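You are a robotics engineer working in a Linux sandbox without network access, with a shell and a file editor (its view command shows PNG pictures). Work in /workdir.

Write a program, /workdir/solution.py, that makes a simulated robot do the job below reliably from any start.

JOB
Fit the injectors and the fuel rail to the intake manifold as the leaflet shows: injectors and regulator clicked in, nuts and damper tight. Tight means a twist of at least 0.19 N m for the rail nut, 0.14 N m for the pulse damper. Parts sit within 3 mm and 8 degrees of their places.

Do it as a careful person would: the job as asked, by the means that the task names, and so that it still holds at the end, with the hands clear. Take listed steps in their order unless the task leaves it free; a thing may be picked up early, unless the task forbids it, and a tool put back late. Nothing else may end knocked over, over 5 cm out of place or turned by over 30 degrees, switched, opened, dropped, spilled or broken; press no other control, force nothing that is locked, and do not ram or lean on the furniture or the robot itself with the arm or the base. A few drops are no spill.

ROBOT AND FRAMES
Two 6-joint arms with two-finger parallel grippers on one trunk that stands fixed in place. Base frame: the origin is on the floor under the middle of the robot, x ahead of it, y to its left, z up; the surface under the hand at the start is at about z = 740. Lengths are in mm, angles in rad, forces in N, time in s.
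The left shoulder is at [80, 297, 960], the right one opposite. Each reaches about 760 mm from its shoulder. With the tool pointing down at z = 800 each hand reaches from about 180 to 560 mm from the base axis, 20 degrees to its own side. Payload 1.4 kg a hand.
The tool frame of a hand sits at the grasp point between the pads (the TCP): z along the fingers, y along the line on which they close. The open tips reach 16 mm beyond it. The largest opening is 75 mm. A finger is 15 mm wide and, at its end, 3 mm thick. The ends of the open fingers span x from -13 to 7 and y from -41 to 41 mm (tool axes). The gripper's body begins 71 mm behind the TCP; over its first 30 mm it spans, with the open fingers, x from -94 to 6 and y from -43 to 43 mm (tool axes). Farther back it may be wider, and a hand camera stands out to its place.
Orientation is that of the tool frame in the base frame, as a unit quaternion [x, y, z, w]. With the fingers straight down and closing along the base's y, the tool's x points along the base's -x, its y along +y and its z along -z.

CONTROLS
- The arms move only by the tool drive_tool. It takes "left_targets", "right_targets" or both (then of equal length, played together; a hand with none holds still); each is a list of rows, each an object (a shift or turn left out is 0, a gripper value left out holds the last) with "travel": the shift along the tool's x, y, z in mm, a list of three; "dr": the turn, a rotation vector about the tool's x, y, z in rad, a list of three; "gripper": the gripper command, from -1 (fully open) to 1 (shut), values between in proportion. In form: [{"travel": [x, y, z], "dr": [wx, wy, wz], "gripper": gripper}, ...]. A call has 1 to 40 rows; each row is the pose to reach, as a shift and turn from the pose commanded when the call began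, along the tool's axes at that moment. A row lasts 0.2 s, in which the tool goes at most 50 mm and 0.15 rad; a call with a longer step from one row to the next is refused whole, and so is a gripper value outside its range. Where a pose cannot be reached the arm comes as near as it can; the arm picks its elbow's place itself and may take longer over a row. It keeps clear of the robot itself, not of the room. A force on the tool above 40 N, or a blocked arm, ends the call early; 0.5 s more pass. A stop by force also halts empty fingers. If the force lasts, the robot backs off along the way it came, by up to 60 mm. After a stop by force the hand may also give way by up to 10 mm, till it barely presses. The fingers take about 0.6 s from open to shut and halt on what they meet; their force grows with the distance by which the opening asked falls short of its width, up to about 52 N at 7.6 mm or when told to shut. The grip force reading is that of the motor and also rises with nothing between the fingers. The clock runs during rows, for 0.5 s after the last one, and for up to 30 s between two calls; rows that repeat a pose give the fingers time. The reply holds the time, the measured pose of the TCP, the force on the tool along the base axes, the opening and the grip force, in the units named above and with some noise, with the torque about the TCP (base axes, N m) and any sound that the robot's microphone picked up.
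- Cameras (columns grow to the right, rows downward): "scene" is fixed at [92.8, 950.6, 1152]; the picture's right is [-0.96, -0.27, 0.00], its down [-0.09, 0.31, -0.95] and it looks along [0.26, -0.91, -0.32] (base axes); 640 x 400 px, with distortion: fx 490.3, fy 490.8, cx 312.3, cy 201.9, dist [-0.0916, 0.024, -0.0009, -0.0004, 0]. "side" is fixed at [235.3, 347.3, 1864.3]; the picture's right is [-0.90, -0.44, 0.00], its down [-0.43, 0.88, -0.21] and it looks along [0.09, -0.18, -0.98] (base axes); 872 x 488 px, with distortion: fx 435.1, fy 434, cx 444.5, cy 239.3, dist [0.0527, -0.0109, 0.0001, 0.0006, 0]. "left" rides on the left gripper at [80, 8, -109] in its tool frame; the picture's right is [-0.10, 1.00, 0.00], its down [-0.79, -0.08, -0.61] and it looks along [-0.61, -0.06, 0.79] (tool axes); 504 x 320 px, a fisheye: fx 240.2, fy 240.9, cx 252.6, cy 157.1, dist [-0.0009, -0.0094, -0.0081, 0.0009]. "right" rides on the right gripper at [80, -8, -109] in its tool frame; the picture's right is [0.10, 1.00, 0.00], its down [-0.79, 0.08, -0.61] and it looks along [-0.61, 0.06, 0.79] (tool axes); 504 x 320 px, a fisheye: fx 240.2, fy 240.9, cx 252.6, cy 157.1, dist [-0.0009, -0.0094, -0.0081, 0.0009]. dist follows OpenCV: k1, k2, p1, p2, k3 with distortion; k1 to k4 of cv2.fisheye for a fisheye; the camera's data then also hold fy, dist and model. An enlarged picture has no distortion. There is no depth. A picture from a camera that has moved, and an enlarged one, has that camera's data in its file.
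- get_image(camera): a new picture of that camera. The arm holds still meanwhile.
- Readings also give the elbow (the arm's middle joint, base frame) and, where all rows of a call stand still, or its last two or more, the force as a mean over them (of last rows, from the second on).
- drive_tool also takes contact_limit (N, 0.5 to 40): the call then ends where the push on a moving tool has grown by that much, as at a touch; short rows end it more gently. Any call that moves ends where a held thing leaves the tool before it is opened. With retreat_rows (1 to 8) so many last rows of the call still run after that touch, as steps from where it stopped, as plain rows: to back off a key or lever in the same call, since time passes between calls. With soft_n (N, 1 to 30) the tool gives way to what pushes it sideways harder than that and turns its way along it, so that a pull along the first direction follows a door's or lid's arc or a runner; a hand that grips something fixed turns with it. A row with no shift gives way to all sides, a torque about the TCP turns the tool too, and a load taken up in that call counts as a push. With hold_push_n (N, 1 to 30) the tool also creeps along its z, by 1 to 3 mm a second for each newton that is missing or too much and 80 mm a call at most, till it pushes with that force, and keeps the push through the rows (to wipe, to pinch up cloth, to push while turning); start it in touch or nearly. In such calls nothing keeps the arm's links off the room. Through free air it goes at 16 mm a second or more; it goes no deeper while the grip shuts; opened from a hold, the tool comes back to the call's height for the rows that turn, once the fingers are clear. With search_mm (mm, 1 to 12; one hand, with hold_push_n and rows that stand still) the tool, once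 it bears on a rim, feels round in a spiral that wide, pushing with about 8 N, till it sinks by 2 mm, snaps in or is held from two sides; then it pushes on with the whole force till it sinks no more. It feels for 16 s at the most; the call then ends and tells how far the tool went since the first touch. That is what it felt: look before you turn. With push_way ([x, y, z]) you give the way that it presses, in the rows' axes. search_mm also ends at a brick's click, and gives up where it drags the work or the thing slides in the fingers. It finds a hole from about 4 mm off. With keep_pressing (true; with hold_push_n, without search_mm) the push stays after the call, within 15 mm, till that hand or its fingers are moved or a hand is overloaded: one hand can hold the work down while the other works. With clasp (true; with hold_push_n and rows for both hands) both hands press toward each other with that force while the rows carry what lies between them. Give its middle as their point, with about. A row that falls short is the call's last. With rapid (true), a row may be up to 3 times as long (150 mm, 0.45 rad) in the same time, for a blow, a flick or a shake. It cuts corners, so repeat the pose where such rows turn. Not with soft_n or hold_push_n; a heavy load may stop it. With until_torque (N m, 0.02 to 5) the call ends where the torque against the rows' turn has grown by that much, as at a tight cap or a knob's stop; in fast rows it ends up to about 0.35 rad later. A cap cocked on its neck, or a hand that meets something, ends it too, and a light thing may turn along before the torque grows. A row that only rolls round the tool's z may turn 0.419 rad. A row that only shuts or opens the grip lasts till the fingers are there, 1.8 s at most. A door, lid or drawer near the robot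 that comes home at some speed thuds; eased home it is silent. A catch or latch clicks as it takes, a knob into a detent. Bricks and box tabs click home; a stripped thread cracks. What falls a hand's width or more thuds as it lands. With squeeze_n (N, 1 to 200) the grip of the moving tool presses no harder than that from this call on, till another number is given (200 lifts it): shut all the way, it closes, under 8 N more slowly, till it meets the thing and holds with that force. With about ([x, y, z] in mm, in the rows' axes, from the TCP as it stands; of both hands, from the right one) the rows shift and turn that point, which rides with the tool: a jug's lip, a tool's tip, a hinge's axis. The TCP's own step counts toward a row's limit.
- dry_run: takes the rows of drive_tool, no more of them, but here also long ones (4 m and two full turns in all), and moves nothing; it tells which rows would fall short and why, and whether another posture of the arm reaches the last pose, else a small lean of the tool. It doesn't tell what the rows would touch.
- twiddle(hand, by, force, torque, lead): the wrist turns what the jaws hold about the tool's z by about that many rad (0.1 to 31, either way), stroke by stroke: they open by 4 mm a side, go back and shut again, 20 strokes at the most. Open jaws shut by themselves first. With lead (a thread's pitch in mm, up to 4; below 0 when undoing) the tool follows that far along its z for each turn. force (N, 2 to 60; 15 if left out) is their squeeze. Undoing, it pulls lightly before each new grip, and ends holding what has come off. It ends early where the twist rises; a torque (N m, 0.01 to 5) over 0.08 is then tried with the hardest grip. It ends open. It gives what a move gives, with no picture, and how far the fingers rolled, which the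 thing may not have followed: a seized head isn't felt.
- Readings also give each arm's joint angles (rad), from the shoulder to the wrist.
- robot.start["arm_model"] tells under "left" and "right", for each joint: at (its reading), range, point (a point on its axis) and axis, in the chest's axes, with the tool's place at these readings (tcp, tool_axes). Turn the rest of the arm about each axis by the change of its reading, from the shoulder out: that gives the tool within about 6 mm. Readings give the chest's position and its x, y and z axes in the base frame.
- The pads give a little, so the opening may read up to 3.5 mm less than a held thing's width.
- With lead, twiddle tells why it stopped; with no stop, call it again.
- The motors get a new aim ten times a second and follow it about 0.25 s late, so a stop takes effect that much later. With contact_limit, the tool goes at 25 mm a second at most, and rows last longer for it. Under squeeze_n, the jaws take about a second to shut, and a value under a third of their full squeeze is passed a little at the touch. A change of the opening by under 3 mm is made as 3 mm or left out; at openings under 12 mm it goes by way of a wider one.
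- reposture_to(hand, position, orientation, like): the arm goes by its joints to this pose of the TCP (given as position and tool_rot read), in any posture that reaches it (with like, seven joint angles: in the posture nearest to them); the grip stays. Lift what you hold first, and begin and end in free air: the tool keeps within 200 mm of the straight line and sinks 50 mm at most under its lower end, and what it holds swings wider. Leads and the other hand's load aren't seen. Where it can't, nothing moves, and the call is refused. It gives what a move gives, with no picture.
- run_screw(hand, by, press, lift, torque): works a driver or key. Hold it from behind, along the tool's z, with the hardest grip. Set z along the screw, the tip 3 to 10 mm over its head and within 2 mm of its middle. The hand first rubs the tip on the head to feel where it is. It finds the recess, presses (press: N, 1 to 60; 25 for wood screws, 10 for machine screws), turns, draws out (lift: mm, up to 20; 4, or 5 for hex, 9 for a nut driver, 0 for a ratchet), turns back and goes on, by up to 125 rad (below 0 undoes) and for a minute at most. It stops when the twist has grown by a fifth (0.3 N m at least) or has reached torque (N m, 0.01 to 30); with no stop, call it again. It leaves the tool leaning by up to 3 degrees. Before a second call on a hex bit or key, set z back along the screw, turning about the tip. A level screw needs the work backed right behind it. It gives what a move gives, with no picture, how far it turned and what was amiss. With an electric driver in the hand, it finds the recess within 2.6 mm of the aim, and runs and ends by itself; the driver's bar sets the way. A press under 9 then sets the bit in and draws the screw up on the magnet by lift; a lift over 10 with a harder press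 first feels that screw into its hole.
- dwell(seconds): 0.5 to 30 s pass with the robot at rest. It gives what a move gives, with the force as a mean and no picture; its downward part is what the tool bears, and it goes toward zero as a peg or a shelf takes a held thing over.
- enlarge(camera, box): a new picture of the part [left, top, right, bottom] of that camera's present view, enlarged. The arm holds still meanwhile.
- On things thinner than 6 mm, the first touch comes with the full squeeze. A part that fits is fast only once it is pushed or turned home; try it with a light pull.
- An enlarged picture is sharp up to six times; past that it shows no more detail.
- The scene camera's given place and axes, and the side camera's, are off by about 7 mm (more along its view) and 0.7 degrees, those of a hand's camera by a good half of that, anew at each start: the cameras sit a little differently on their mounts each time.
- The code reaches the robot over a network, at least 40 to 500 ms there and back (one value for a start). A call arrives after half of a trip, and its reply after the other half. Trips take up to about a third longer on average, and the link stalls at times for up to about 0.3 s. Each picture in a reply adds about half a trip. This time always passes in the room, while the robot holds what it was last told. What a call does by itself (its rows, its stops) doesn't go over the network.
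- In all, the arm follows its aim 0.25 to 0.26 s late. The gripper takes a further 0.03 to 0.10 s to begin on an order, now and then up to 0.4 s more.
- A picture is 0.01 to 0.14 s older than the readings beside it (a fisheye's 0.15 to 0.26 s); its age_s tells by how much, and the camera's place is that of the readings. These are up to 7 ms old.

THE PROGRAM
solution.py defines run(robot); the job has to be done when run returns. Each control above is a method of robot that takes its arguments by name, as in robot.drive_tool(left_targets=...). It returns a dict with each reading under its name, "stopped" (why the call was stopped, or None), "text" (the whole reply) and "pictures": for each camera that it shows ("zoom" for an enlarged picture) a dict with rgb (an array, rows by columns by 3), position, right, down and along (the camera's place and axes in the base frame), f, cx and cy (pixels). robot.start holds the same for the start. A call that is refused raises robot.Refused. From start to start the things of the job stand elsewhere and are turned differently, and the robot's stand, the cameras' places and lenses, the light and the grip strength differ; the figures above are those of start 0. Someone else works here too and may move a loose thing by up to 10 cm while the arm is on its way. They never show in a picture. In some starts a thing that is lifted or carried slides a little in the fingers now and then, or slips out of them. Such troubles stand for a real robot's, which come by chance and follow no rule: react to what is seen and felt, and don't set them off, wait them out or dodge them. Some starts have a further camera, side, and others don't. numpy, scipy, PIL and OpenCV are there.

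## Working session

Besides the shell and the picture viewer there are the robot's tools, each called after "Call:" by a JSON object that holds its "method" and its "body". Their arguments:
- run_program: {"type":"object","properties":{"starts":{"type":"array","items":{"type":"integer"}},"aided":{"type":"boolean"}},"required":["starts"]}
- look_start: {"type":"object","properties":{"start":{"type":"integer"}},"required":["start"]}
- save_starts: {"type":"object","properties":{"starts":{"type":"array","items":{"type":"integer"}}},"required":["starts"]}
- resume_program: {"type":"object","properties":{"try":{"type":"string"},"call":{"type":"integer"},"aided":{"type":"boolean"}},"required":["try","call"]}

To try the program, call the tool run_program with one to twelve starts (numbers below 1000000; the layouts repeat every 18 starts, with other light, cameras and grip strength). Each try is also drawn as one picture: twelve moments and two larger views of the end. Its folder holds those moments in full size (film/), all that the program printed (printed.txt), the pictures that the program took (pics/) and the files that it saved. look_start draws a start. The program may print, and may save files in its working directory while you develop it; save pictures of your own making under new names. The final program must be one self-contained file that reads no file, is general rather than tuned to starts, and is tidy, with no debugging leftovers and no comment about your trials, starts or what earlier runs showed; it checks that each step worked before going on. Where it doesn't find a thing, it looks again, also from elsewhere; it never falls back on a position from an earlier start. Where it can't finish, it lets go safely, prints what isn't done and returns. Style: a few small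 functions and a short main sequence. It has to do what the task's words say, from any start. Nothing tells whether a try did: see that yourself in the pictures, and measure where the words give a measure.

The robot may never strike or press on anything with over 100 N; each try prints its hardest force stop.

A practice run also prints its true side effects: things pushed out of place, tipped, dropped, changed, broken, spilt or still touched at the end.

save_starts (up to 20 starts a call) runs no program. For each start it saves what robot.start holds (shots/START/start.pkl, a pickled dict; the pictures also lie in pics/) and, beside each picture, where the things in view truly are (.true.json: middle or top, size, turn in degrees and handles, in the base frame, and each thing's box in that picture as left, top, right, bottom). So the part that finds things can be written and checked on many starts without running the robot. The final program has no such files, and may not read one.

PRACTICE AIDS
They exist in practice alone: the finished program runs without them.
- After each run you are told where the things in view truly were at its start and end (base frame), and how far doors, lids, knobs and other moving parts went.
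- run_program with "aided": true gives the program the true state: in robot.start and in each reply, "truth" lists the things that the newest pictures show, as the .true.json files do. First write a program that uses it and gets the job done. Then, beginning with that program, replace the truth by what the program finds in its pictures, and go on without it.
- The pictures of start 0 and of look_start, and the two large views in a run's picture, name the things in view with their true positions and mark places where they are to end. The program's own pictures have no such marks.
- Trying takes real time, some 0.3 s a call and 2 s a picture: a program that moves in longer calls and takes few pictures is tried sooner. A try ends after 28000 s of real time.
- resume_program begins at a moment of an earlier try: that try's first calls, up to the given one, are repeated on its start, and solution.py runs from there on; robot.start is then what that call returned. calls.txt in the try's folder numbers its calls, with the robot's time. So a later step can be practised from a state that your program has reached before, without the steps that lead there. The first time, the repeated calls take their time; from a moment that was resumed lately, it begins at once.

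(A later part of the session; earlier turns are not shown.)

```bash
cd /workdir; cat src/g_find.py src/h_survey.py
```

```text
# ---------------------------------------------------------------- finding loose things

# Each colour's ranges of hue, saturation and brightness, measured from the manifold's grey.
COLOURS = {"green": (135, 161, 0.33, 9, -9, 9), "red": (-8, 20, 0.4, 9, -9, 9), "orange": (25, 44, 0.48, 9, -9, 9),
           "wood": (43, 72, 0.2, 0.75, -9, 9), "gold": (63, 110, 0.5, 1.3, -9, 9), "yellow": (70, 95, 1.1, 9, -9, 9),
           "black": (-180, 180, 0, 0.35, -9, -0.9), "dark": (-180, 180, 0, 0.35, -9, -0.55),
           "white": (-180, 180, 0, 0.15, 0.05, 9)}
BASES = (MANIFOLD, SEAL_BOARD, FITTINGS_BOARD, RAIL_REST)


def open_pixels(view):
    """Which pixels the hand does not cover."""
    mask, (shape, local) = np.ones(view.rgb.shape[:2], np.float32), view.hand[0]
    for solid in shape:
        cv2.fillConvexPoly(mask, cv2.convexHull(view.pixels(apply(local, solid.corners)).astype(np.int32)), 0)
    return mask


@functools.lru_cache(maxsize=8)
def coloured(view, colour):
    r, g, b = np.moveaxis(view.smooth - view.arm.grey, -1, 0)
    values = np.degrees(np.arctan2(g - b, r - g)), np.hypot(g - b, r - g), (r + g + b) / 3
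    ranges = np.reshape(COLOURS[colour], (3, 2))
    return open_pixels(view) * np.all([(v >= low) & (v <= high) for v, (low, high) in zip(values, ranges)], axis=0)


def in_sight(view, points):
    pixels = view.project(points)
    return view.inside(pixels, 2) & (sample(open_pixels(view), pixels[None])[0] > 0.5)


def first_hit(things, starts, rays):
    """Where rays that run downward meet the table or what stands on it as a base."""
    heights = np.arange(TABLE + 75, TABLE - 0.5, -1.0)
    points = starts[..., None, :] + rays[..., None, :] * ((heights - starts[..., 2:]) / rays[..., 2:])[..., None]
    hit = points[..., 2] <= TABLE
    for thing in things:
        if thing.kind in BASES:
            hit |= (thing.shape.distance(apply(inverse(thing.at), points.reshape(-1, 3)), 1) <= 0).reshape(hit.shape)
    return points[np.arange(len(points)), hit.argmax(-1)]


def ground(things, points):
    return first_hit(things, np.reshape(points, (-1, 3)), -Z)[:, 2]


def crowds(view, mask, size):
    """The rays through the densest parts of a mask, for patches of some mm, and where they meet the ground."""
    eye, middle = view.at[:3, 3], view.rays(view.size * [0.5, 0.2 if view.model == "fisheye" else 0.5])[0]
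    size = view.focal[0] * size * max(-middle[2], 0.3) / (eye[2] - TABLE)
    share = cv2.GaussianBlur(mask, (0, 0), size)
    tops = (share == ndimage.maximum_filter(share, int(3 * size) + 3)) & (share > 0.08)
    pixels = np.argwhere(tops)[np.argsort(-share[tops])][:80, ::-1]
    rays = view.rays(np.vstack([view.centre, pixels]))[1:]
    rays = rays[view.inside(pixels, 2) & (rays[:, 2] < -0.3)]
    return rays, first_hit(view.arm.things, eye, rays)


def lies_within(things, places, corners):
    local = apply(inverse(things[0].at), places)[:, :2]
    return ((local > corners[0]) & (local < corners[1])).all(1)


def spots(view, kind, count=6):
    """The likeliest places of a thing of this kind, by its colour, that no known thing explains."""
    rays, hits = crowds(view, coloured(view, kind.colour), min(kind.paint.std(0).max() * 0.7, 30))
    places = hits + rays * apply(kind.rests[0], kind.paint)[:, 2].mean() / rays[:, 2:]
    free = lies_within(view.arm.things, places, WORKPLACE)
    for thing in view.arm.things:
        place, hit, eye = (apply(inverse(thing.at), points) for points in (places, hits, view.at[:3, 3]))
        if thing.kind.colour == kind.colour:
            free &= ~thing.shape.hides(hit, eye) & (thing.shape.distance(hit, 10) > 3)
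        if thing.kind not in BASES:
            free &= thing.shape.distance(place, 10) > 2
    return places[free][:count]


def bare_pixels(view, level, corners, step):
    """Which pixels look at a level, between some corners, with nothing known in the way."""
    columns, rows = (np.arange((step - 1) / 2, size, step) for size in view.size)
    points = view.on_level(grid(rows, columns)[:, ::-1], level)
    bare = lies_within(view.arm.things, points, corners)
    bare[bare] = ~unseen(view.arm, points[bare], view.at[:3, 3])
    return cv2.resize(bare.reshape(len(rows), -1).astype(np.float32), view.size) * open_pixels(view)


def blots(view, kind):
    """The places on the bare table where the picture shows edges; a grey thing has no colour to tell it by."""
    bare = cv2.erode(bare_pixels(view, TABLE + 1, INNER_TABLE, 4), np.ones((13, 13)))
    rays, hits = crowds(view, bare * (norm(np.array(np.gradient(view.smooth.mean(-1))), axis=0) > 0.05), 0.4 * kind.shape.reach)
    return (hits + rays * kind.shape.middle[2] / rays[:, 2:])[:3]


def grain_of(kind):
    return float(np.clip(kind.shape.reach / 24, 0.9, 6))


def scan(view, kind, place, rests, yaws=(-np.pi, np.pi)):
    """Guesses (score, pose) of how a thing of the kind rests with its coloured part near a place."""
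    grain, scale = grain_of(kind), view.focal[0] / norm(place - view.at[:3, 3])
    edges = edge_maps(view, round(max(grain * scale * 0.8, 1) * 2) / 2)
    colour = cv2.GaussianBlur(coloured(view, kind.colour), (0, 0), max(grain * scale * 0.5, 0.7))
    shifts, painted = grid(*[np.arange(-10, 11) * grain] * 2), []
    level = np.median(ground(view.arm.things, place + grid([-4, 0, 4], [-4, 0, 4], [0])))
    if view.model != "fisheye":
        bare = bare_pixels(view, level + 10, WORKPLACE, 12)
        edges, colour = edges * bare, colour * bare + 0.6 * (1 - bare)

    def pixels(points):
        here = view.project(points)
        return here + np.tensordot(shifts, [view.project(points + axis) - here for axis in (X, Y)], 1)

    for rest in rests:
        twins = max(1, sum(rest[2, :3] @ twin[:3, :3] @ rest[2, :3] > 0.999 for twin in kind.twins))
        step = 2.5 * grain / kind.shape.reach if twins < 12 else 7
        for yaw in np.arange(yaws[0], min(yaws[1], yaws[0] + 2 * np.pi / twins), step):
            at = upright(Z * level, yaw) @ rest
            at = shifted(at, (place - apply(at, kind.paint).mean(0)) * [1, 1, 0])
            painted.append((sample(colour, pixels(apply(at, kind.paint))).mean(1), at))
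    enough, guesses = 0.7 * max(shares.max() for shares, _ in painted), []
    for shares, at in painted:
        if shares.max() >= enough:
            outline = Outline(view, kind.shape, inverse(view.at) @ at, step=2.2 * grain)
            scores = edge_scores(view, edges, outline, pixels(apply(at, outline.points))) + 0.15 * shares
            guesses.append((scores.max(), shifted(at, np.r_[shifts[scores.argmax()], 0])))
    return apart(guesses, 8 * grain)


def refine(views, thing, spread, spans, axes=None, play=1.5):
    """Fits a thing's pose, which is in doubt by a spread along and about some axes. Returns its quality and pose.

    Pictures taken from elsewhere than the first may each be off by some play.
    """
    shape, at, middle = thing.shape, thing.at, thing.middle
    axes = pose(middle) if axes is None else axes
    screens = [screens_for(view, thing) for view in views]
    apart_from_first = [norm(view.at[:3, 3] - views[0].at[:3, 3]) > 5 for view in views]

    def moved(x):
        return nudged(axes, x[:6]) @ inverse(axes) @ at

    def placed(x):
        offsets = iter(x[6:].reshape(-1, 3))
        return [(view, shape, inverse(view.at) @ shifted(moved(x), next(offsets) if off else 0), hiding)
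                for view, off, hiding in zip(views, apart_from_first, screens)]

    numbers, _, outlines = fit(placed, np.r_[spread, [play] * 3 * sum(apart_from_first)], spans)
    return sureness(outlines, True) * min(1, 0.5 + tint(views, thing, moved(numbers))), moved(numbers)


def tint(views, thing, at):
    """The share of a thing's coloured part that shows its colour."""
    points, shares = apply(at, thing.kind.paint), []
    for view in views:
        seen, others = in_sight(view, points), [(other.shape, other.at) for other in view.arm.things if other is not thing]
        for shape, place in others + [(shape, at) for shape in thing.kind.unpainted]:
            seen &= ~shape.hides(*[apply(inverse(place), p) for p in (points, view.at[:3, 3])])
        shares += list(sample(coloured(view, thing.kind.colour), view.project(points)[None])[0][seen])
    return sum(shares) / (len(shares) + 3)


def identify(views, kind, guesses, known=(0, None)):
    """The best quality and pose that a thing of the kind has, of some guesses and one that is known."""
    grain, slack = grain_of(kind), 0.25 if kind in (INJECTOR, REGULATOR) else 0.06 if kind is RAIL else 0.012
    spread, found = [3 * grain, 3 * grain, 2 + 20 * slack, slack, slack, 0.2], [known]
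    for _, at in guesses:
        points = apply(at, kind.skin)
        best = sorted(views, key=lambda view: -in_sight(view, points).mean() / norm(view.at[:3, 3] - at[:3, 3]))[:4]
        found.append(refine(best, Thing(kind, at), spread, [3 * grain, 1.8 * grain, 0.7 * grain]))
    return max(found, key=lambda pair: pair[0])


def find_large(views, kind):
    """The best quality and pose of a large thing, from whole pictures."""
    seeds = [(view, place) for view in views for place in spots(view, kind, 2)]
    ring = kind.shape.reach * 0.8 * spun(12)[:, :3, 0]
    seeds.sort(key=lambda seed: seed[0].rays(seed[0].project(seed[1]))[0, 2] - in_sight(seed[0], seed[1] + ring).mean())
    chosen = []
    for view, place in seeds:
        if sum(norm(place - other) < 100 for _, other in chosen) < 2:
            chosen.append((view, place))
    guesses = [guess for view, place in chosen[:6] for guess in scan(view, kind, place, kind.rests)[:2]]
    if kind is not RAIL:
        return identify(views, kind, guesses)
    best = identify(views, kind, guesses + [(0, shifted(views[0].arm.things[0].at, Z * (RAIL_SEAT + 5)))])
    for _ in range(2 if best[0] else 0):
        best = identify(views, kind, [(0, best[1] @ other_way) for other_way in BAR_TURNS], best)
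    return best


def find_leaflet(views, manifold):
    places = apply(manifold.at, grid([280, 380], [-180, -60, 60, 180], [140]))
    best = sorted(views, key=lambda view: -in_sight(view, places - [70, 0, 130]).sum())[:2]
    guesses = [guess for view in best for place in places for guess in scan(view, LEAFLET, place, LEAFLET.rests, (-0.5, 0.5))]
    return identify(views, LEAFLET, apart(guesses, 40)[:6])


# ---------------------------------------------------------------- the bench and what is on it

SEEN = 0.5
LARGE = {SEAL_BOARD: 0.4, FITTINGS_BOARD: 0.4, RAIL: 0.45, RAIL_REST: 0.5, LEAFLET: 0.4}
PARTS = {SEAL: 4, INJECTOR: 4, SPACER: 2, NUT: 2, REGULATOR: 1, DAMPER: 1, RAIL: 1, DRIVER: 1}
PINS = {SEAL: (SEAL_BOARD, [(-85, 48), (-61, 16), (-85, -16), (-61, -48)]),
        SPACER: (FITTINGS_BOARD, [(-75, 45.5), (-75, -4.5)]), NUT: (FITTINGS_BOARD, [(-15, 45.5), (-15, -4.5)]),
        DAMPER: (FITTINGS_BOARD, [(-45, -47)]), DRIVER: (FITTINGS_BOARD, [(69.5, -42)])}
LEANING = {INJECTOR: [lying(10 + 35 * abs(slope) - 40 * slope, slope, roll)
                      for slope in (-0.7, -0.35, 0, 0.35, 0.7) for roll in np.arange(8) * np.pi / 4],
           REGULATOR: [lying(20 - 20 * slope, slope, roll) for slope in (-0.8, 0.3) for roll in np.arange(8) * np.pi / 4]}


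class Bench:
    """The two arms and the things that are known."""

    def __init__(self, robot):
        self.manifold = Thing(MANIFOLD, pose([480, -10, TABLE]))
        self.things, self.lost, self.last_seen, self.views = [self.manifold], [], {}, []
        self.arms = [Arm(robot, side, self.things) for side in ("left", "right")]
        self.arms[0].other, self.arms[1].other = self.arms[::-1]

    def all(self, kind):
        return [thing for thing in self.things if thing.kind is kind]

    def nearest_arms(self, point):
        return sorted(self.arms, key=lambda arm: norm(arm.shoulder[:3, 3] - point))


@contextlib.contextmanager
def keeping_high(arm):
    """Keeps the arm over the height of whatever may lie on the table."""
    unknown = Thing(Kind("unknown", Box([200, -600, 0], [900, 900, 140])), pose(Z * TABLE))
    arm.things.append(unknown)
    try:
        yield unknown
    finally:
        arm.things.remove(unknown)


def view_from_above(arm, point, distance, slope, tried=()):
    with keeping_high(arm) as unknown:
        return go_and_see(arm, point, distance, slope, tried, unknown)


def recall(views):
    """Sets an arm's readings back to those at which it took some pictures."""
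    arm = views[0].arm
    arm.wander = np.zeros(6)
    arm.set_read(views[0].given @ inverse(arm.given_mount))
    for view in views:
        view.at = arm.at @ arm.mount
    return views


def learn_anew(manifold, anchor, seed, looks):
    """Learns an arm's errors from the manifold: from a seed look, then from all. Tells how many disagree.

    The anchor arm says where the manifold stands; the other one learns where it is itself.
    """
    arm, view = seed[0].arm, seed[0]
    arm.unlearn()
    _, camera, doubt = first_sight(recall(seed)[0], manifold, 150 if anchor else 70)
    off = (apply(view.at @ inverse(camera), manifold.middle) - manifold.middle) * [anchor, anchor, 0]
    manifold.rest = shifted(manifold.rest, off)
    arm.doubt[:2, :2] += np.eye(2) * (30 if anchor else 10) ** 2
    arm.learn(shifted(camera, off), 9 * doubt)
    return sum(measure(recall(views), good=0.65) < 0.5 or norm(arm.wander[:3]) > 6 for views in looks)


def look_round(arm, manifold, anchor, out, across, tilt):
    """Finds the manifold and looks at it from some more sides. Returns the whole pictures if they agree."""
    with keeping_high(arm):
        move(arm, pose([out, across * arm.sign, 1040], turn(-Z * 0.35 * arm.sign) @ DOWN @ turn(-Y * tilt)))
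    looks = [pictures(arm, [manifold.middle], 400)]
    if learn_anew(manifold, anchor, looks[0], looks):
        return []
    point = apply(manifold.at, [20, 60 * arm.sign, 40])
    for slope in (0.8, 1.3, 0.6):
        if view_from_above(arm, point, 300, slope, [views[0].at[:3, 3] for views in looks]):
            looks.append(pictures(arm, [point], 260))
    agree = len(looks) > 2 and any(learn_anew(manifold, anchor, seed, looks) <= odd for odd in (0, 1) for seed in looks)
    return [views[0] for views in looks] if agree else []


def calibrate(arm, manifold, anchor):
    """Learns the arm's errors and its camera's grey from the manifold. Returns the pictures."""
    for start in ((370, 110, 0.15), (400, 180, 0.3), (330, 60, 0.1), (420, 80, 0.2), (350, 150, 0.25)):
        if views := look_round(arm, manifold, anchor, *start):
            break
    else:
        raise Trouble("the manifold is not to be seen")
    casting = apply(manifold.at, np.r_[grid([-10, 10], range(-150, 150, 10), [37]), grid([100, 112], range(-150, 140, 10), [66])])
    arm.grey = np.median(np.vstack([sample(view.smooth, view.project(casting)[None])[0][in_sight(view, casting)]
                                    for view in views]), 0)
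    if anchor:
        off = np.r_[-arm.error[:2], 0]
        arm.error[:2], manifold.rest = 0, shifted(manifold.rest, off)
        arm.set_read(arm.read)
        for view in views:
            view.at = shifted(view.at, off)
    return views


def sweep(arm, slope=1.3):
    """Wide pictures of the arm's half of the table."""
    views = []
    for x, y in ((340, 120), (340, 380), (540, 430), (720, 400), (620, 200)):
        if view_from_above(arm, np.array([x, y * arm.sign, TABLE + 10]), 350, slope):
            arm.rest()
            views.append(arm.picture())
    return views


def get_bearings(bench):
    """Calibrates the arms that have not been yet, and keeps their wide pictures of the table."""
    for arm in bench.arms:
        with keeping_high(arm):
            park(arm)
    for arm in bench.arms:
        if all(view.arm is not arm for view in bench.views):
            fit_mount(arm)
            bench.views += calibrate(arm, bench.manifold, not bench.views) + sweep(arm)
            with keeping_high(arm):
                park(arm)


def survey(bench):
    """Finds the large things, then the small ones."""
    for kind in LARGE:
        if not bench.all(kind):
            search(bench, kind, bench.views)
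    if not bench.all(RAIL_REST):
        bench.things += [Thing(RAIL_REST, upright([*rail.at[:2, 3], TABLE], yaw_of(rail.at)))
                         for rail in bench.all(RAIL) if 8 < rail.at[2, 3] - TABLE < 30 and rail.at[2, 2] > 0.9]
    for kind in (DRIVER, SPACER, NUT, DAMPER, REGULATOR, SEAL, INJECTOR):
        if len(bench.all(kind)) < PARTS[kind]:
            search(bench, kind, bench.views, on_pins(bench, kind))
    for kind, count in PARTS.items():
        if len(bench.all(kind)) < count:
            with contextlib.suppress(Trouble):
                look_for(bench, kind)


def on_pins(bench, kind):
    """The places on the boards that are meant for things of the kind."""
    board_kind, pins = PINS.get(kind, (None, []))
    return [apply(board.at, [way * x, way * y, BOARD_TOP + kind.paint[:, 2].mean()]) for board in bench.all(board_kind)
            for way in np.sign(board.at[0, 0]) * np.array([1, -1]) for x, y in pins]


def likely_places(kind, views):
    """Where there are signs of a thing of the kind, first where there are in most pictures."""
    for signs in (blots, spots) if kind is DAMPER else (spots, blots):
        seen = np.vstack([np.zeros((0, 3))] + [signs(view, kind) for view in views])
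        for _ in range(7):
            if len(seen):
                near = norm(seen[:, None] - seen, axis=-1) < 25
                crowd = near[near.sum(1).argmax()]
                yield np.median(seen[crowd], 0)
                seen = seen[~crowd]


def grounded(bench, kind, at):
    """A thing that has been seen at a pose, raised a little if that has it sunk into the ground."""
    points = apply(at, kind.skin)
    return Thing(kind, shifted(at, Z * np.clip(ground(bench.things, points).min() - points[:, 2].min(), 0, 5)))


def credible(bench, thing, quality):
    """Whether a find is a further thing. It takes more in the manifold's shadows, and where finds have come to nothing."""
    def nearby(others, gap):
        return sum(other.kind is thing.kind and norm(other.middle - thing.middle) < gap for other in others)

    shaded = thing.kind in (SPACER, DAMPER) and MANIFOLD.shape.distance(apply(inverse(bench.manifold.at), [thing.middle])) < 25
    return not nearby(bench.things, 10) and (quality > SEEN + 0.14 or not shaded and nearby(bench.lost, 15) < 2)


def search(bench, kind, views, places=()):
    """Finds things of the kind at some places or where wide pictures hint at them. Tells whether all are known."""
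    if kind in LARGE:
        quality, at = find_leaflet(views, bench.manifold) if kind is LEAFLET else find_large(views, kind)
        bench.things += [grounded(bench, kind, at)] if quality > LARGE[kind] else []
        return bool(bench.all(kind))
    for place in itertools.chain(places, likely_places(kind, views)):
        if all(thing.shape.distance(apply(inverse(thing.at), [place]))[0] > 6 for thing in bench.all(kind)):
            quality, at = inspect(bench, kind, place)
            if quality > SEEN and credible(bench, Thing(kind, at), quality):
                bench.things.append(grounded(bench, kind, at))
        if len(bench.all(kind)) >= PARTS[kind]:
            return True
    return False


def look_for(bench, kind, near=None):
    """Looks for missing things of a kind: round a place, then all over the table, each time from other sides."""
    tried, views = [], []
    for slope in (1.3, 1.0, 0.8) if near is not None else ():
        place = np.r_[near[:2], ground(bench.things, near) + 12]
        for arm in bench.nearest_arms(near):
            park(arm.other)
            if view_from_above(arm, place, 300, slope, tried):
                views = pictures(arm, [place], 300) + (views if kind is RAIL else [])
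                hints = [] if tried or near[2] > place[2] + 20 else [place]
                if (tried or kind is not RAIL) and search(bench, kind, views, hints):
                    return
                tried.append(views[0].at[:3, 3])
                break
    for slope, arm in itertools.product((1.0, 1.45, 0.7), bench.arms):
        park(arm.other)
        if search(bench, kind, sweep(arm, slope), on_pins(bench, kind)):
            return
    bench.lost.clear()
    raise Trouble(f"no further {kind.name} is to be found", 3)


def close_view(bench, place, size, tried):
    """An enlarged picture of a place, from where an arm is if that will do, else from a new side."""
    around = place + grid([-15, 15], [-15, 15], [5])
    for arm in bench.nearest_arms(place):
        camera = arm.at @ arm.mount
        local = apply(inverse(camera), around)
        near = norm(local, axis=1).max() < 280 and (unit(local)[:, 2] > 0.85).all()
        if tried or not near or fingers(round(arm.gap)).hides(apply(arm.mount, local), arm.mount[:3, 3]).any():
            park(arm.other)
            if not go_and_see(arm, place, 200, 1.15, tried):
                continue
            arm.rest()
        return arm.picture(place, size)


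def recognise(views, kind, place, before):
    """The best quality and pose of a thing of the kind near a place, given the best one so far."""
    best = identify(views, kind, scan(views[0], kind, place, kind.rests)[:3] + ([before] if before[0] else []))
    for spot in spots(views[0], kind, 3):
        if best[0] < SEEN and 6 < norm(spot - place) < 45:
            best = identify(views, kind, scan(views[0], kind, spot, kind.rests)[:2], best)
    if kind in LEANING and len(views) > 1 and 0.25 < best[0] < 0.56:
        heading = np.arctan2(best[1][1, 2], best[1][0, 2])
        for yaw in (heading, heading + np.pi):
            guesses = scan(views[0], kind, apply(best[1], kind.paint).mean(0), LEANING[kind], (yaw - 0.45, yaw + 0.45))
            best = identify(views, kind, guesses[:3], best)
    if kind in LEANING and 0.25 < best[0] < 0.6:
        best = identify(views, kind, [(0, best[1] @ upright(0 * Z, twist_of(views, Thing(kind, best[1]))))], best)
    return best


def inspect(bench, kind, place):
    """The best quality and pose of a thing of the kind at a place. What can lean is seen from two sides."""
    views, best = [], (0, None)
    while len(views) < 3:
        view = close_view(bench, place, 2 * kind.shape.reach + 60, [view.at[:3, 3] for view in views])
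        if view is None:
            break
        views.insert(0, view)
        best = recognise(views, kind, place, best)
        if best[0] < 0.25 or best[0] > SEEN and (kind not in LEANING or len(views) > 1):
            break
        place = apply(best[1], kind.paint).mean(0)
    return best
```

```bash
cd /workdir; cat src/j_handle.py src/k_screw.py
```

```text
# ---------------------------------------------------------------- taking and carrying

def pictures_of(arm, thing):
    arm.rest()
    if thing.kind is RAIL:
        return [arm.picture(), arm.picture(thing.middle, 150)]
    return [arm.picture(thing.middle, 2 * thing.shape.reach + 35)]


def look(arm, thing, doubt):
    """Measures a thing that the hand is about to grip, and which is in doubt by so many mm."""
    views, before, middle = pictures_of(arm, thing), thing.at, thing.middle
    slack = 0.05 if thing.arm or thing.kind in LEANING else 0.012
    quality, at = refine(views, thing, [doubt] * 3 + [slack, slack, 0.06], [2 * doubt, doubt, 1.2])
    for size, shift in itertools.product((1.5, 4), grid([-1, 1], [-1, 1], [0])):
        if quality < SEEN + 0.05 or size < 2 and quality < SEEN + 0.1:
            thing.put(shifted(before, shift * size * doubt))
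            quality, at = max((quality, at), refine(views, thing, [doubt] * 3 + [0.08] * 3, [3 * doubt, doubt, 1.2]),
                              key=lambda found: found[0])
    seen = quality > SEEN - 0.1 + 0.007 * np.clip(norm(apply(at, thing.shape.middle) - middle) - 5, 0, 20)
    thing.put(at if seen else before)
    if not seen:
        raise Lost(thing)


def grip(arm, thing, grasp, width):
    """Shuts the fingers on a thing, looking at it on the way in."""
    arm.jaws(width + SLACK)
    move(arm, thing.at @ grasp @ pose(-Z * BACK))
    for doubt, back in ((4, 14), (1.5, 0)):
        look(arm, thing, doubt)
        if room_for(arm, arm.angles(thing.at @ grasp)[None], arm.gap, obstacles(arm, thing, False)) < -7:
            raise Trouble(f"there is no room to grip the {thing.kind.name} so")
        arm.slide(thing.at @ grasp @ pose(-Z * back), 0.5, 0.8)
    arm.jaws(0, thing.kind.squeeze)
    if arm.gap > width + 3:
        arm.jaws(width + SLACK)
        arm.slide(arm.at @ pose(-Z * 3))
        arm.jaws(0, thing.kind.squeeze)
    if not -5 < arm.gap - width < 3:
        raise Trouble(f"the {thing.kind.name} does not change hands") if thing.arm else Lost(thing, "is not in the grip")


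def take(arm, thing, grasp, width):
    thing.arm, thing.hold, arm.load, arm.width = arm, inverse(grasp), thing, width


def ease_off(arm):
    arm.push(1)
    arm.drive([arm.angles(shifted(arm.at, Z * 1.5))] * 2)


def let_go(arm, width, rest=None):
    """Opens the fingers and draws the hand back. What it held stays where it is, or comes to a known rest."""
    if arm.load and arm.load.arm is arm:
        arm.load.rest, arm.load.arm = arm.load.at if rest is None else rest, None
    arm.load = None
    arm.jaws(width + SLACK)
    ways = np.array([arm.at @ pose(-Z * BACK), shifted(arm.at, Z * BACK)])
    back, up = room_for(arm, arm.angles(ways), arm.gap, obstacles(arm))
    arm.slide(ways[int(back < min(up - 3, -3))], 0.6)


def check_hold(arm):
    """Measures how the thing sits in the fingers. From this one side, its distance is hard to tell."""
    thing, views = arm.load, pictures_of(arm, arm.load)
    (axes, spread), before = play_of(thing), thing.hold
    found = [refine(views, thing, np.multiply(spread, [0.3, 0.3, 0.3, 1, 1, 1]), [5, 2.5, 1], thing.at @ axes)]
    if found[0][0] < SEEN and arm.gap > 3:
        for slip in np.random.default_rng(0).normal(0, spread, (14, 6)) * [2, 0, 2, 0, 4, 1]:
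            thing.hold = before @ nudged(axes, slip) @ inverse(axes)
            quality, at = refine(views, thing, spread, [8, 4, 2, 1], thing.at @ axes)
            found.append((quality - 0.05, at))
    quality, at = max(found, key=lambda pair: pair[0])
    thing.hold = inverse(arm.at) @ at
    if arm.gap < 3 or quality < 0.25:
        thing.hold = before
        raise Lost(thing)
    return quality


def lift(arm):
    arm.slide(shifted(arm.at, Z * (LIFT + arm.load.sunk)), 0.4)
    arm.load.sunk = 0.0


def draw_out(arm):
    """Moves the load a little aside if something overhangs it."""
    asides = shifted(arm.at, np.r_[[0 * Z], 8 * WAYS] + 2 * Z)
    paths = arm.angles(shifted(asides[:, None], np.outer([3, 8, 14, 20], Z))).reshape(-1, 6)
    room = room_for(arm, paths, arm.gap, obstacles(arm), arm.load).reshape(len(asides), -1).min(1)
    if room[0] < min(0, room.max() - 2) and not arm.load.sunk:
        arm.slide(asides[room.argmax()], 0.4)


def pick_up(arm, thing, grasp, width):
    park(arm.other)
    grip(arm, thing, grasp, width)
    take(arm, thing, grasp, width)
    draw_out(arm)
    lift(arm)
    check_hold(arm)


def hand_over(arm, place, grasp, width):
    thing = arm.load
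    park(arm.other)
    move(arm, place @ inverse(thing.hold))
    check_hold(arm)
    grip(arm.other, thing, grasp, width)
    take(arm.other, thing, grasp, width)
    let_go(arm, arm.width)
    park(arm)
    check_hold(arm.other)


def feet(kind, at):
    """The lowest points on a thing's upright axes."""
    points = PORTS if kind is RAIL else np.zeros((1, 3))
    return apply(at, points + Z * kind.shape.high[2] * (at[2, 2] < 0))


def marks_on(thing, at):
    """The points of a thing that are to be looked at closely, and how wide."""
    return apply(at, STUDS + Z * 20 if thing.kind is RAIL else [thing.shape.middle]), min(2 * thing.shape.reach + 50, 190)


def watch(arm, point, thing, tried):
    """Takes the other hand's camera to a side of a thing that has not been tried. Returns the arms that see the thing."""
    if not go_and_see(arm.other, point, 260, 0.55, [(arm.at @ arm.mount)[:3, 3], *tried[-2:]], thing):
        return [arm]
    tried.append((arm.other.at @ arm.other.mount)[:3, 3])
    return [arm, arm.other]


def check_seal(thing, views):
    """Makes sure that the seal under an injector is still in its port."""
    for seal in thing.arm.things if thing.kind is INJECTOR and len(views) > 1 else ():
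        if seal.kind is SEAL and seal.fitted and norm(seal.middle - thing.at[:3, 3]) < 35:
            quality = refine(views, seal, [1, 1, 1, 0.1, 0.1, 0.01], [3, 1.5, 1], play=0.5)[0]
            if quality < 0.4 and tint(views, seal, seal.at) < 0.55:
                seal.fitted = False
                raise Lost(seal, "has left its port")


def sight_load(eyes, marks, size, tried):
    """Measures the first arm's load and the manifold together. Returns the arms that have seen them."""
    arm, thing = eyes[0], eyes[0].load
    for _ in range(3):
        views = [view for one in eyes for view in pictures(one, marks, size)]
        if measure(views, thing) < 0.38:
            check_hold(arm)
            eyes = watch(arm, marks.mean(0), thing, tried)
        elif thing.kind.sides > 4 and abs(twist := twist_of(views, thing)) > 0.05:
            thing.hold = thing.hold @ upright(0 * Z, twist)
        else:
            check_seal(thing, [view for view in views if view.model != "fisheye"])
            return eyes
    raise Lost(thing)


def line_up(arm, seat, entry, within, host, aside=0 * Z, tried=None):
    """Brings the held thing to just over where it enters its seat on a host. Returns the seat as it has been measured."""
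    thing, kind, spot, tried = arm.load, arm.load.kind, apply(inverse(host.at), seat[:3, 3]), [] if tried is None else tried
    (marks, size), height = marks_on(thing, shifted(seat, Z * entry)), 18 if kind is RAIL else 10
    park(arm.other)
    move(arm, shifted(seat, Z * (entry + height + 16)) @ inverse(thing.hold))
    arm.slide(shifted(seat, Z * (entry + height)) @ inverse(thing.hold), 0.5)
    eyes = watch(arm, np.mean([*feet(kind, seat) + Z * entry, *marks], 0), thing, tried)
    for count in range(12):
        expected = feet(kind, thing.at)
        eyes = sight_load(eyes, marks, size, tried)
        seat = pose(apply(host.at, spot), seat[:3, :3])
        off = feet(kind, thing.at) - feet(kind, seat) - aside
        true = norm(difference(seat, thing.at)[3:]) < 0.05 + 0.005 * count and np.ptp(off[:, 2]) < 3
        if height < 8 and norm(off[:, :2], axis=1).max() < within + 0.1 * count and true:
            park(arm.other)
            return seat
        height = np.clip(1.5 + norm(feet(kind, thing.at) - expected, axis=1).max(), 2.5, height)
        target = shifted(seat, Z * (entry + height) + aside) @ inverse(thing.hold)
        if arm.leeway(arm.angles(target)) < 0.025:
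            raise Trouble(f"the {kind.name} cannot reach its place as it is held")
        arm.slide(target, 0.5, 0.5)
    raise Trouble(f"the {kind.name} does not come to rest over its place")


def set_down(arm, place):
    line_up(arm, place, 0, 2, arm.things[0])
    arm.push(4, 2)
    ease_off(arm)
    let_go(arm, arm.width)


def shove(arm, thing):
    """Shifts a thing that cannot be gripped where it lies, with the shut fingers or with what they hold."""
    cost, tool, shift = best_shove(arm, thing)
    if cost == NEVER or thing.at[2, 2] > 0.9 and ground(arm.things, thing.middle) > TABLE + 10:
        raise Lost(thing, "is out of reach")
    planned = thing.middle
    park(arm.other)
    arm.jaws(0)
    move(arm, shifted(tool, Z * LIFT))
    with contextlib.suppress(Lost):
        look(arm, thing, 4)
    arm.slide(shifted(tool, thing.middle - planned), 0.5, 1)
    arm.slide(shifted(arm.at, shift), 0.15)
    arm.mishaps.append(tool)
    thing.rest = shifted(thing.rest, 0.7 * shift)
    arm.slide(shifted(arm.at, Z * (LIFT + 20)), 0.5)
    raise Lost(thing, "has been shifted")


def take_easiest(bench, plan, things):
    """Picks up one of the things, first those that lie by the seats. One injector serves to rake in another."""
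    ways = {thing: plan.pick(thing) for thing in things}
    easy = [thing for thing in things if ways[thing][0] < NEVER]
    for hard in [thing for thing in things if thing not in easy][:1]:
        arm = bench.nearest_arms(hard.middle)[0]
        if not easy:
            shove(arm, hard)
        if hard.kind is INJECTOR and len(rakes := raking_poses(arm, hard)):
            arm, _ = fetch(bench, easy, rakes, 0)
            return shove(arm, hard) if plan.pick(hard)[0] == NEVER else arm
    thing = min(easy, key=lambda one: ways[one][0] + 3 * min(norm(plan.seats[:, :3, 3] - one.middle, axis=1).min(), 100))
    pick_up(ways[thing][1], thing, *ways[thing][2:])
    return thing.arm


def fetch(bench, things, seats, entry, sweep=0.0):
    """Gets one of the things into a hand that can fit it to one of the seats. Returns that arm and that seat."""
    plan = Plan(bench, things[0], seats, entry + 20, sweep)
    for _ in range(7):
        arm = next((thing.arm for thing in things if thing.arm), None) or take_easiest(bench, plan, things)
        plan.thing, things, grasp = arm.load, [arm.load], inverse(arm.load.hold)
        costs = plan.finishing(arm, grasp[None], arm.width)[:, 0]
        onward, place, taking = plan.passing(arm, grasp, arm.width) if costs.min() > PASSING else (NEVER, None, None)
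        if costs.min() < onward:
            return arm, plan.seats[costs.argmin()]
        if onward == NEVER:
            break
        if taking is None:
            set_down(arm, place)
        else:
            hand_over(arm, place, plan.tools[taking], plan.widths[taking])
    raise Lost(things[0], "cannot be brought to its place as it lies")


# ---------------------------------------------------------------- screwing

LEAD, SIXTH = 1.25 / (2 * np.pi), np.pi / 3
ON_THREAD = [0.3, 0.3, 0.5, 0.02, 0.02, 0.1]


def best_strokes(arm, thing):
    """How well the arm can turn a thing on its thread, in which grasp, and the yaws at which a stroke begins and ends."""
    tools, yaws = grasps(thing.kind)[0], -np.arange(36) * SIXTH / 4
    leans = np.arccos(-tools[:, 2, 2])
    tools = shifted(tools, np.outer(6 * np.sin(leans) + 5.5 * np.cos(leans) - 5.5, Z))
    q = arm.angles(pose(thing.at[:3, 3] - 6 * Z, turns(Z, yaws))[:, None] @ tools)
    ease, best = arm.leeway(q), (-np.inf,)
    ease[ease > 0.07] *= room_for(arm, q[ease > 0.07], arm.gap, obstacles(arm, thing, False)) > -4
    for steps in (12, 8, 4):
        runs = np.lib.stride_tricks.sliding_window_view(ease, steps + 1, axis=0).min(-1)
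        merit = np.where(runs > 0.07, np.minimum(runs, 0.25) - leans ** 2 + 0.05 * steps, -np.inf)
        first, grasp = np.unravel_index(merit.argmax(), merit.shape)
        best = max(best, (merit.max(), tools[grasp], yaws[first], yaws[first + steps]), key=lambda way: way[0])
    return best


def swing(arm, thing, grasp, by, pace, sink=0.0, **options):
    """Turns the hand clockwise round a thing's upright axis; tells whether it was stopped."""
    yaw, shares = yaw_of(arm.at @ inverse(grasp)), np.linspace(0, 1, int(abs(by) / pace) + 2)[1:]
    places = pose(thing.at[:3, 3] - np.outer(shares, Z * sink), turns(Z, yaw - by * shares))
    return arm.drive(arm.angles(places @ grasp), **options)


def tighten(arm, thing, torque, room):
    """Turns on in small steps, by some room at most, till the twist is a torque. Returns the greatest twist."""
    gap, twists = arm.gap, [0]
    while len(twists) < room / 0.03 and max(twists) < torque and arm.gap < gap + 1:
        arm.drive(arm.angles(turned(arm.at, -Z * 0.03, thing.at[:3, 3])[None].repeat(3, 0)))
        twists.append(arm.moment[2])
    return max(twists)


def screw_down(bench, thing, torque):
    """Screws a thing that has caught its thread down, stroke by stroke, till it is tight. Returns the arm."""
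    (merit, *stroke), arm = max(((best_strokes(arm, thing), arm) for arm in bench.arms), key=lambda way: way[0][0])
    if merit == -np.inf:
        raise Trouble(f"there is no room to turn the {thing.kind.name}")
    (grasp, first, last), width = stroke, thing.kind.stations[0][1]
    seat, idle, unseen_turn = thing.seat, [0.05], np.inf
    park(arm.other)
    for count in range(60):
        start = first - (first - yaw_of(thing.at) + 0.1) % SIXTH + 0.1 if thing.kind is NUT else first
        arm.jaws(width + SLACK)
        if count:
            swing(arm, thing, grasp, -2 - wrap(start - yaw_of(arm.at @ inverse(grasp)) - 2), 0.25, rapid=True)
        else:
            move(arm, upright(thing.at[:3, 3], start) @ grasp @ pose(-Z * 20))
        if unseen_turn > 12:
            height = thing.at[2, 3]
            unseen_turn = 0 if measure(pictures(arm, [thing.middle], 70), thing, ON_THREAD) > 0.38 else 10
            thing.rest = upright([*seat[:2, 3], height], start)
        arm.slide(upright(thing.at[:3, 3], start) @ grasp, 0.5)
        arm.jaws(0)
        pace = 0.09 if thing.at[2, 3] - seat[2, 3] < 1.2 else 0.14
        stopped = swing(arm, thing, grasp, start - last, pace, 0.8, until_torque=0.6 * torque)
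        left = wrap(yaw_of(arm.at @ inverse(grasp)) - last - 2) + 2
        needed = np.median(idle) + torque + 0.05
        tight = stopped and tighten(arm, thing, needed + 0.09, min(left + 0.1, 0.7)) > needed
        gone, unseen_turn = start - last - left, unseen_turn + start - last - left
        thing.rest = upright([*seat[:2, 3], max(thing.at[2, 3] - LEAD * gone, seat[2, 3])], yaw_of(arm.at @ inverse(grasp)))
        if tight:
            let_go(arm, width)
            thing.seat = upright(seat[:3, 3], yaw_of(thing.at))
            return arm
        idle += [] if stopped else [arm.moment[2]]
    raise Trouble(f"the {thing.kind.name} does not come tight")
```

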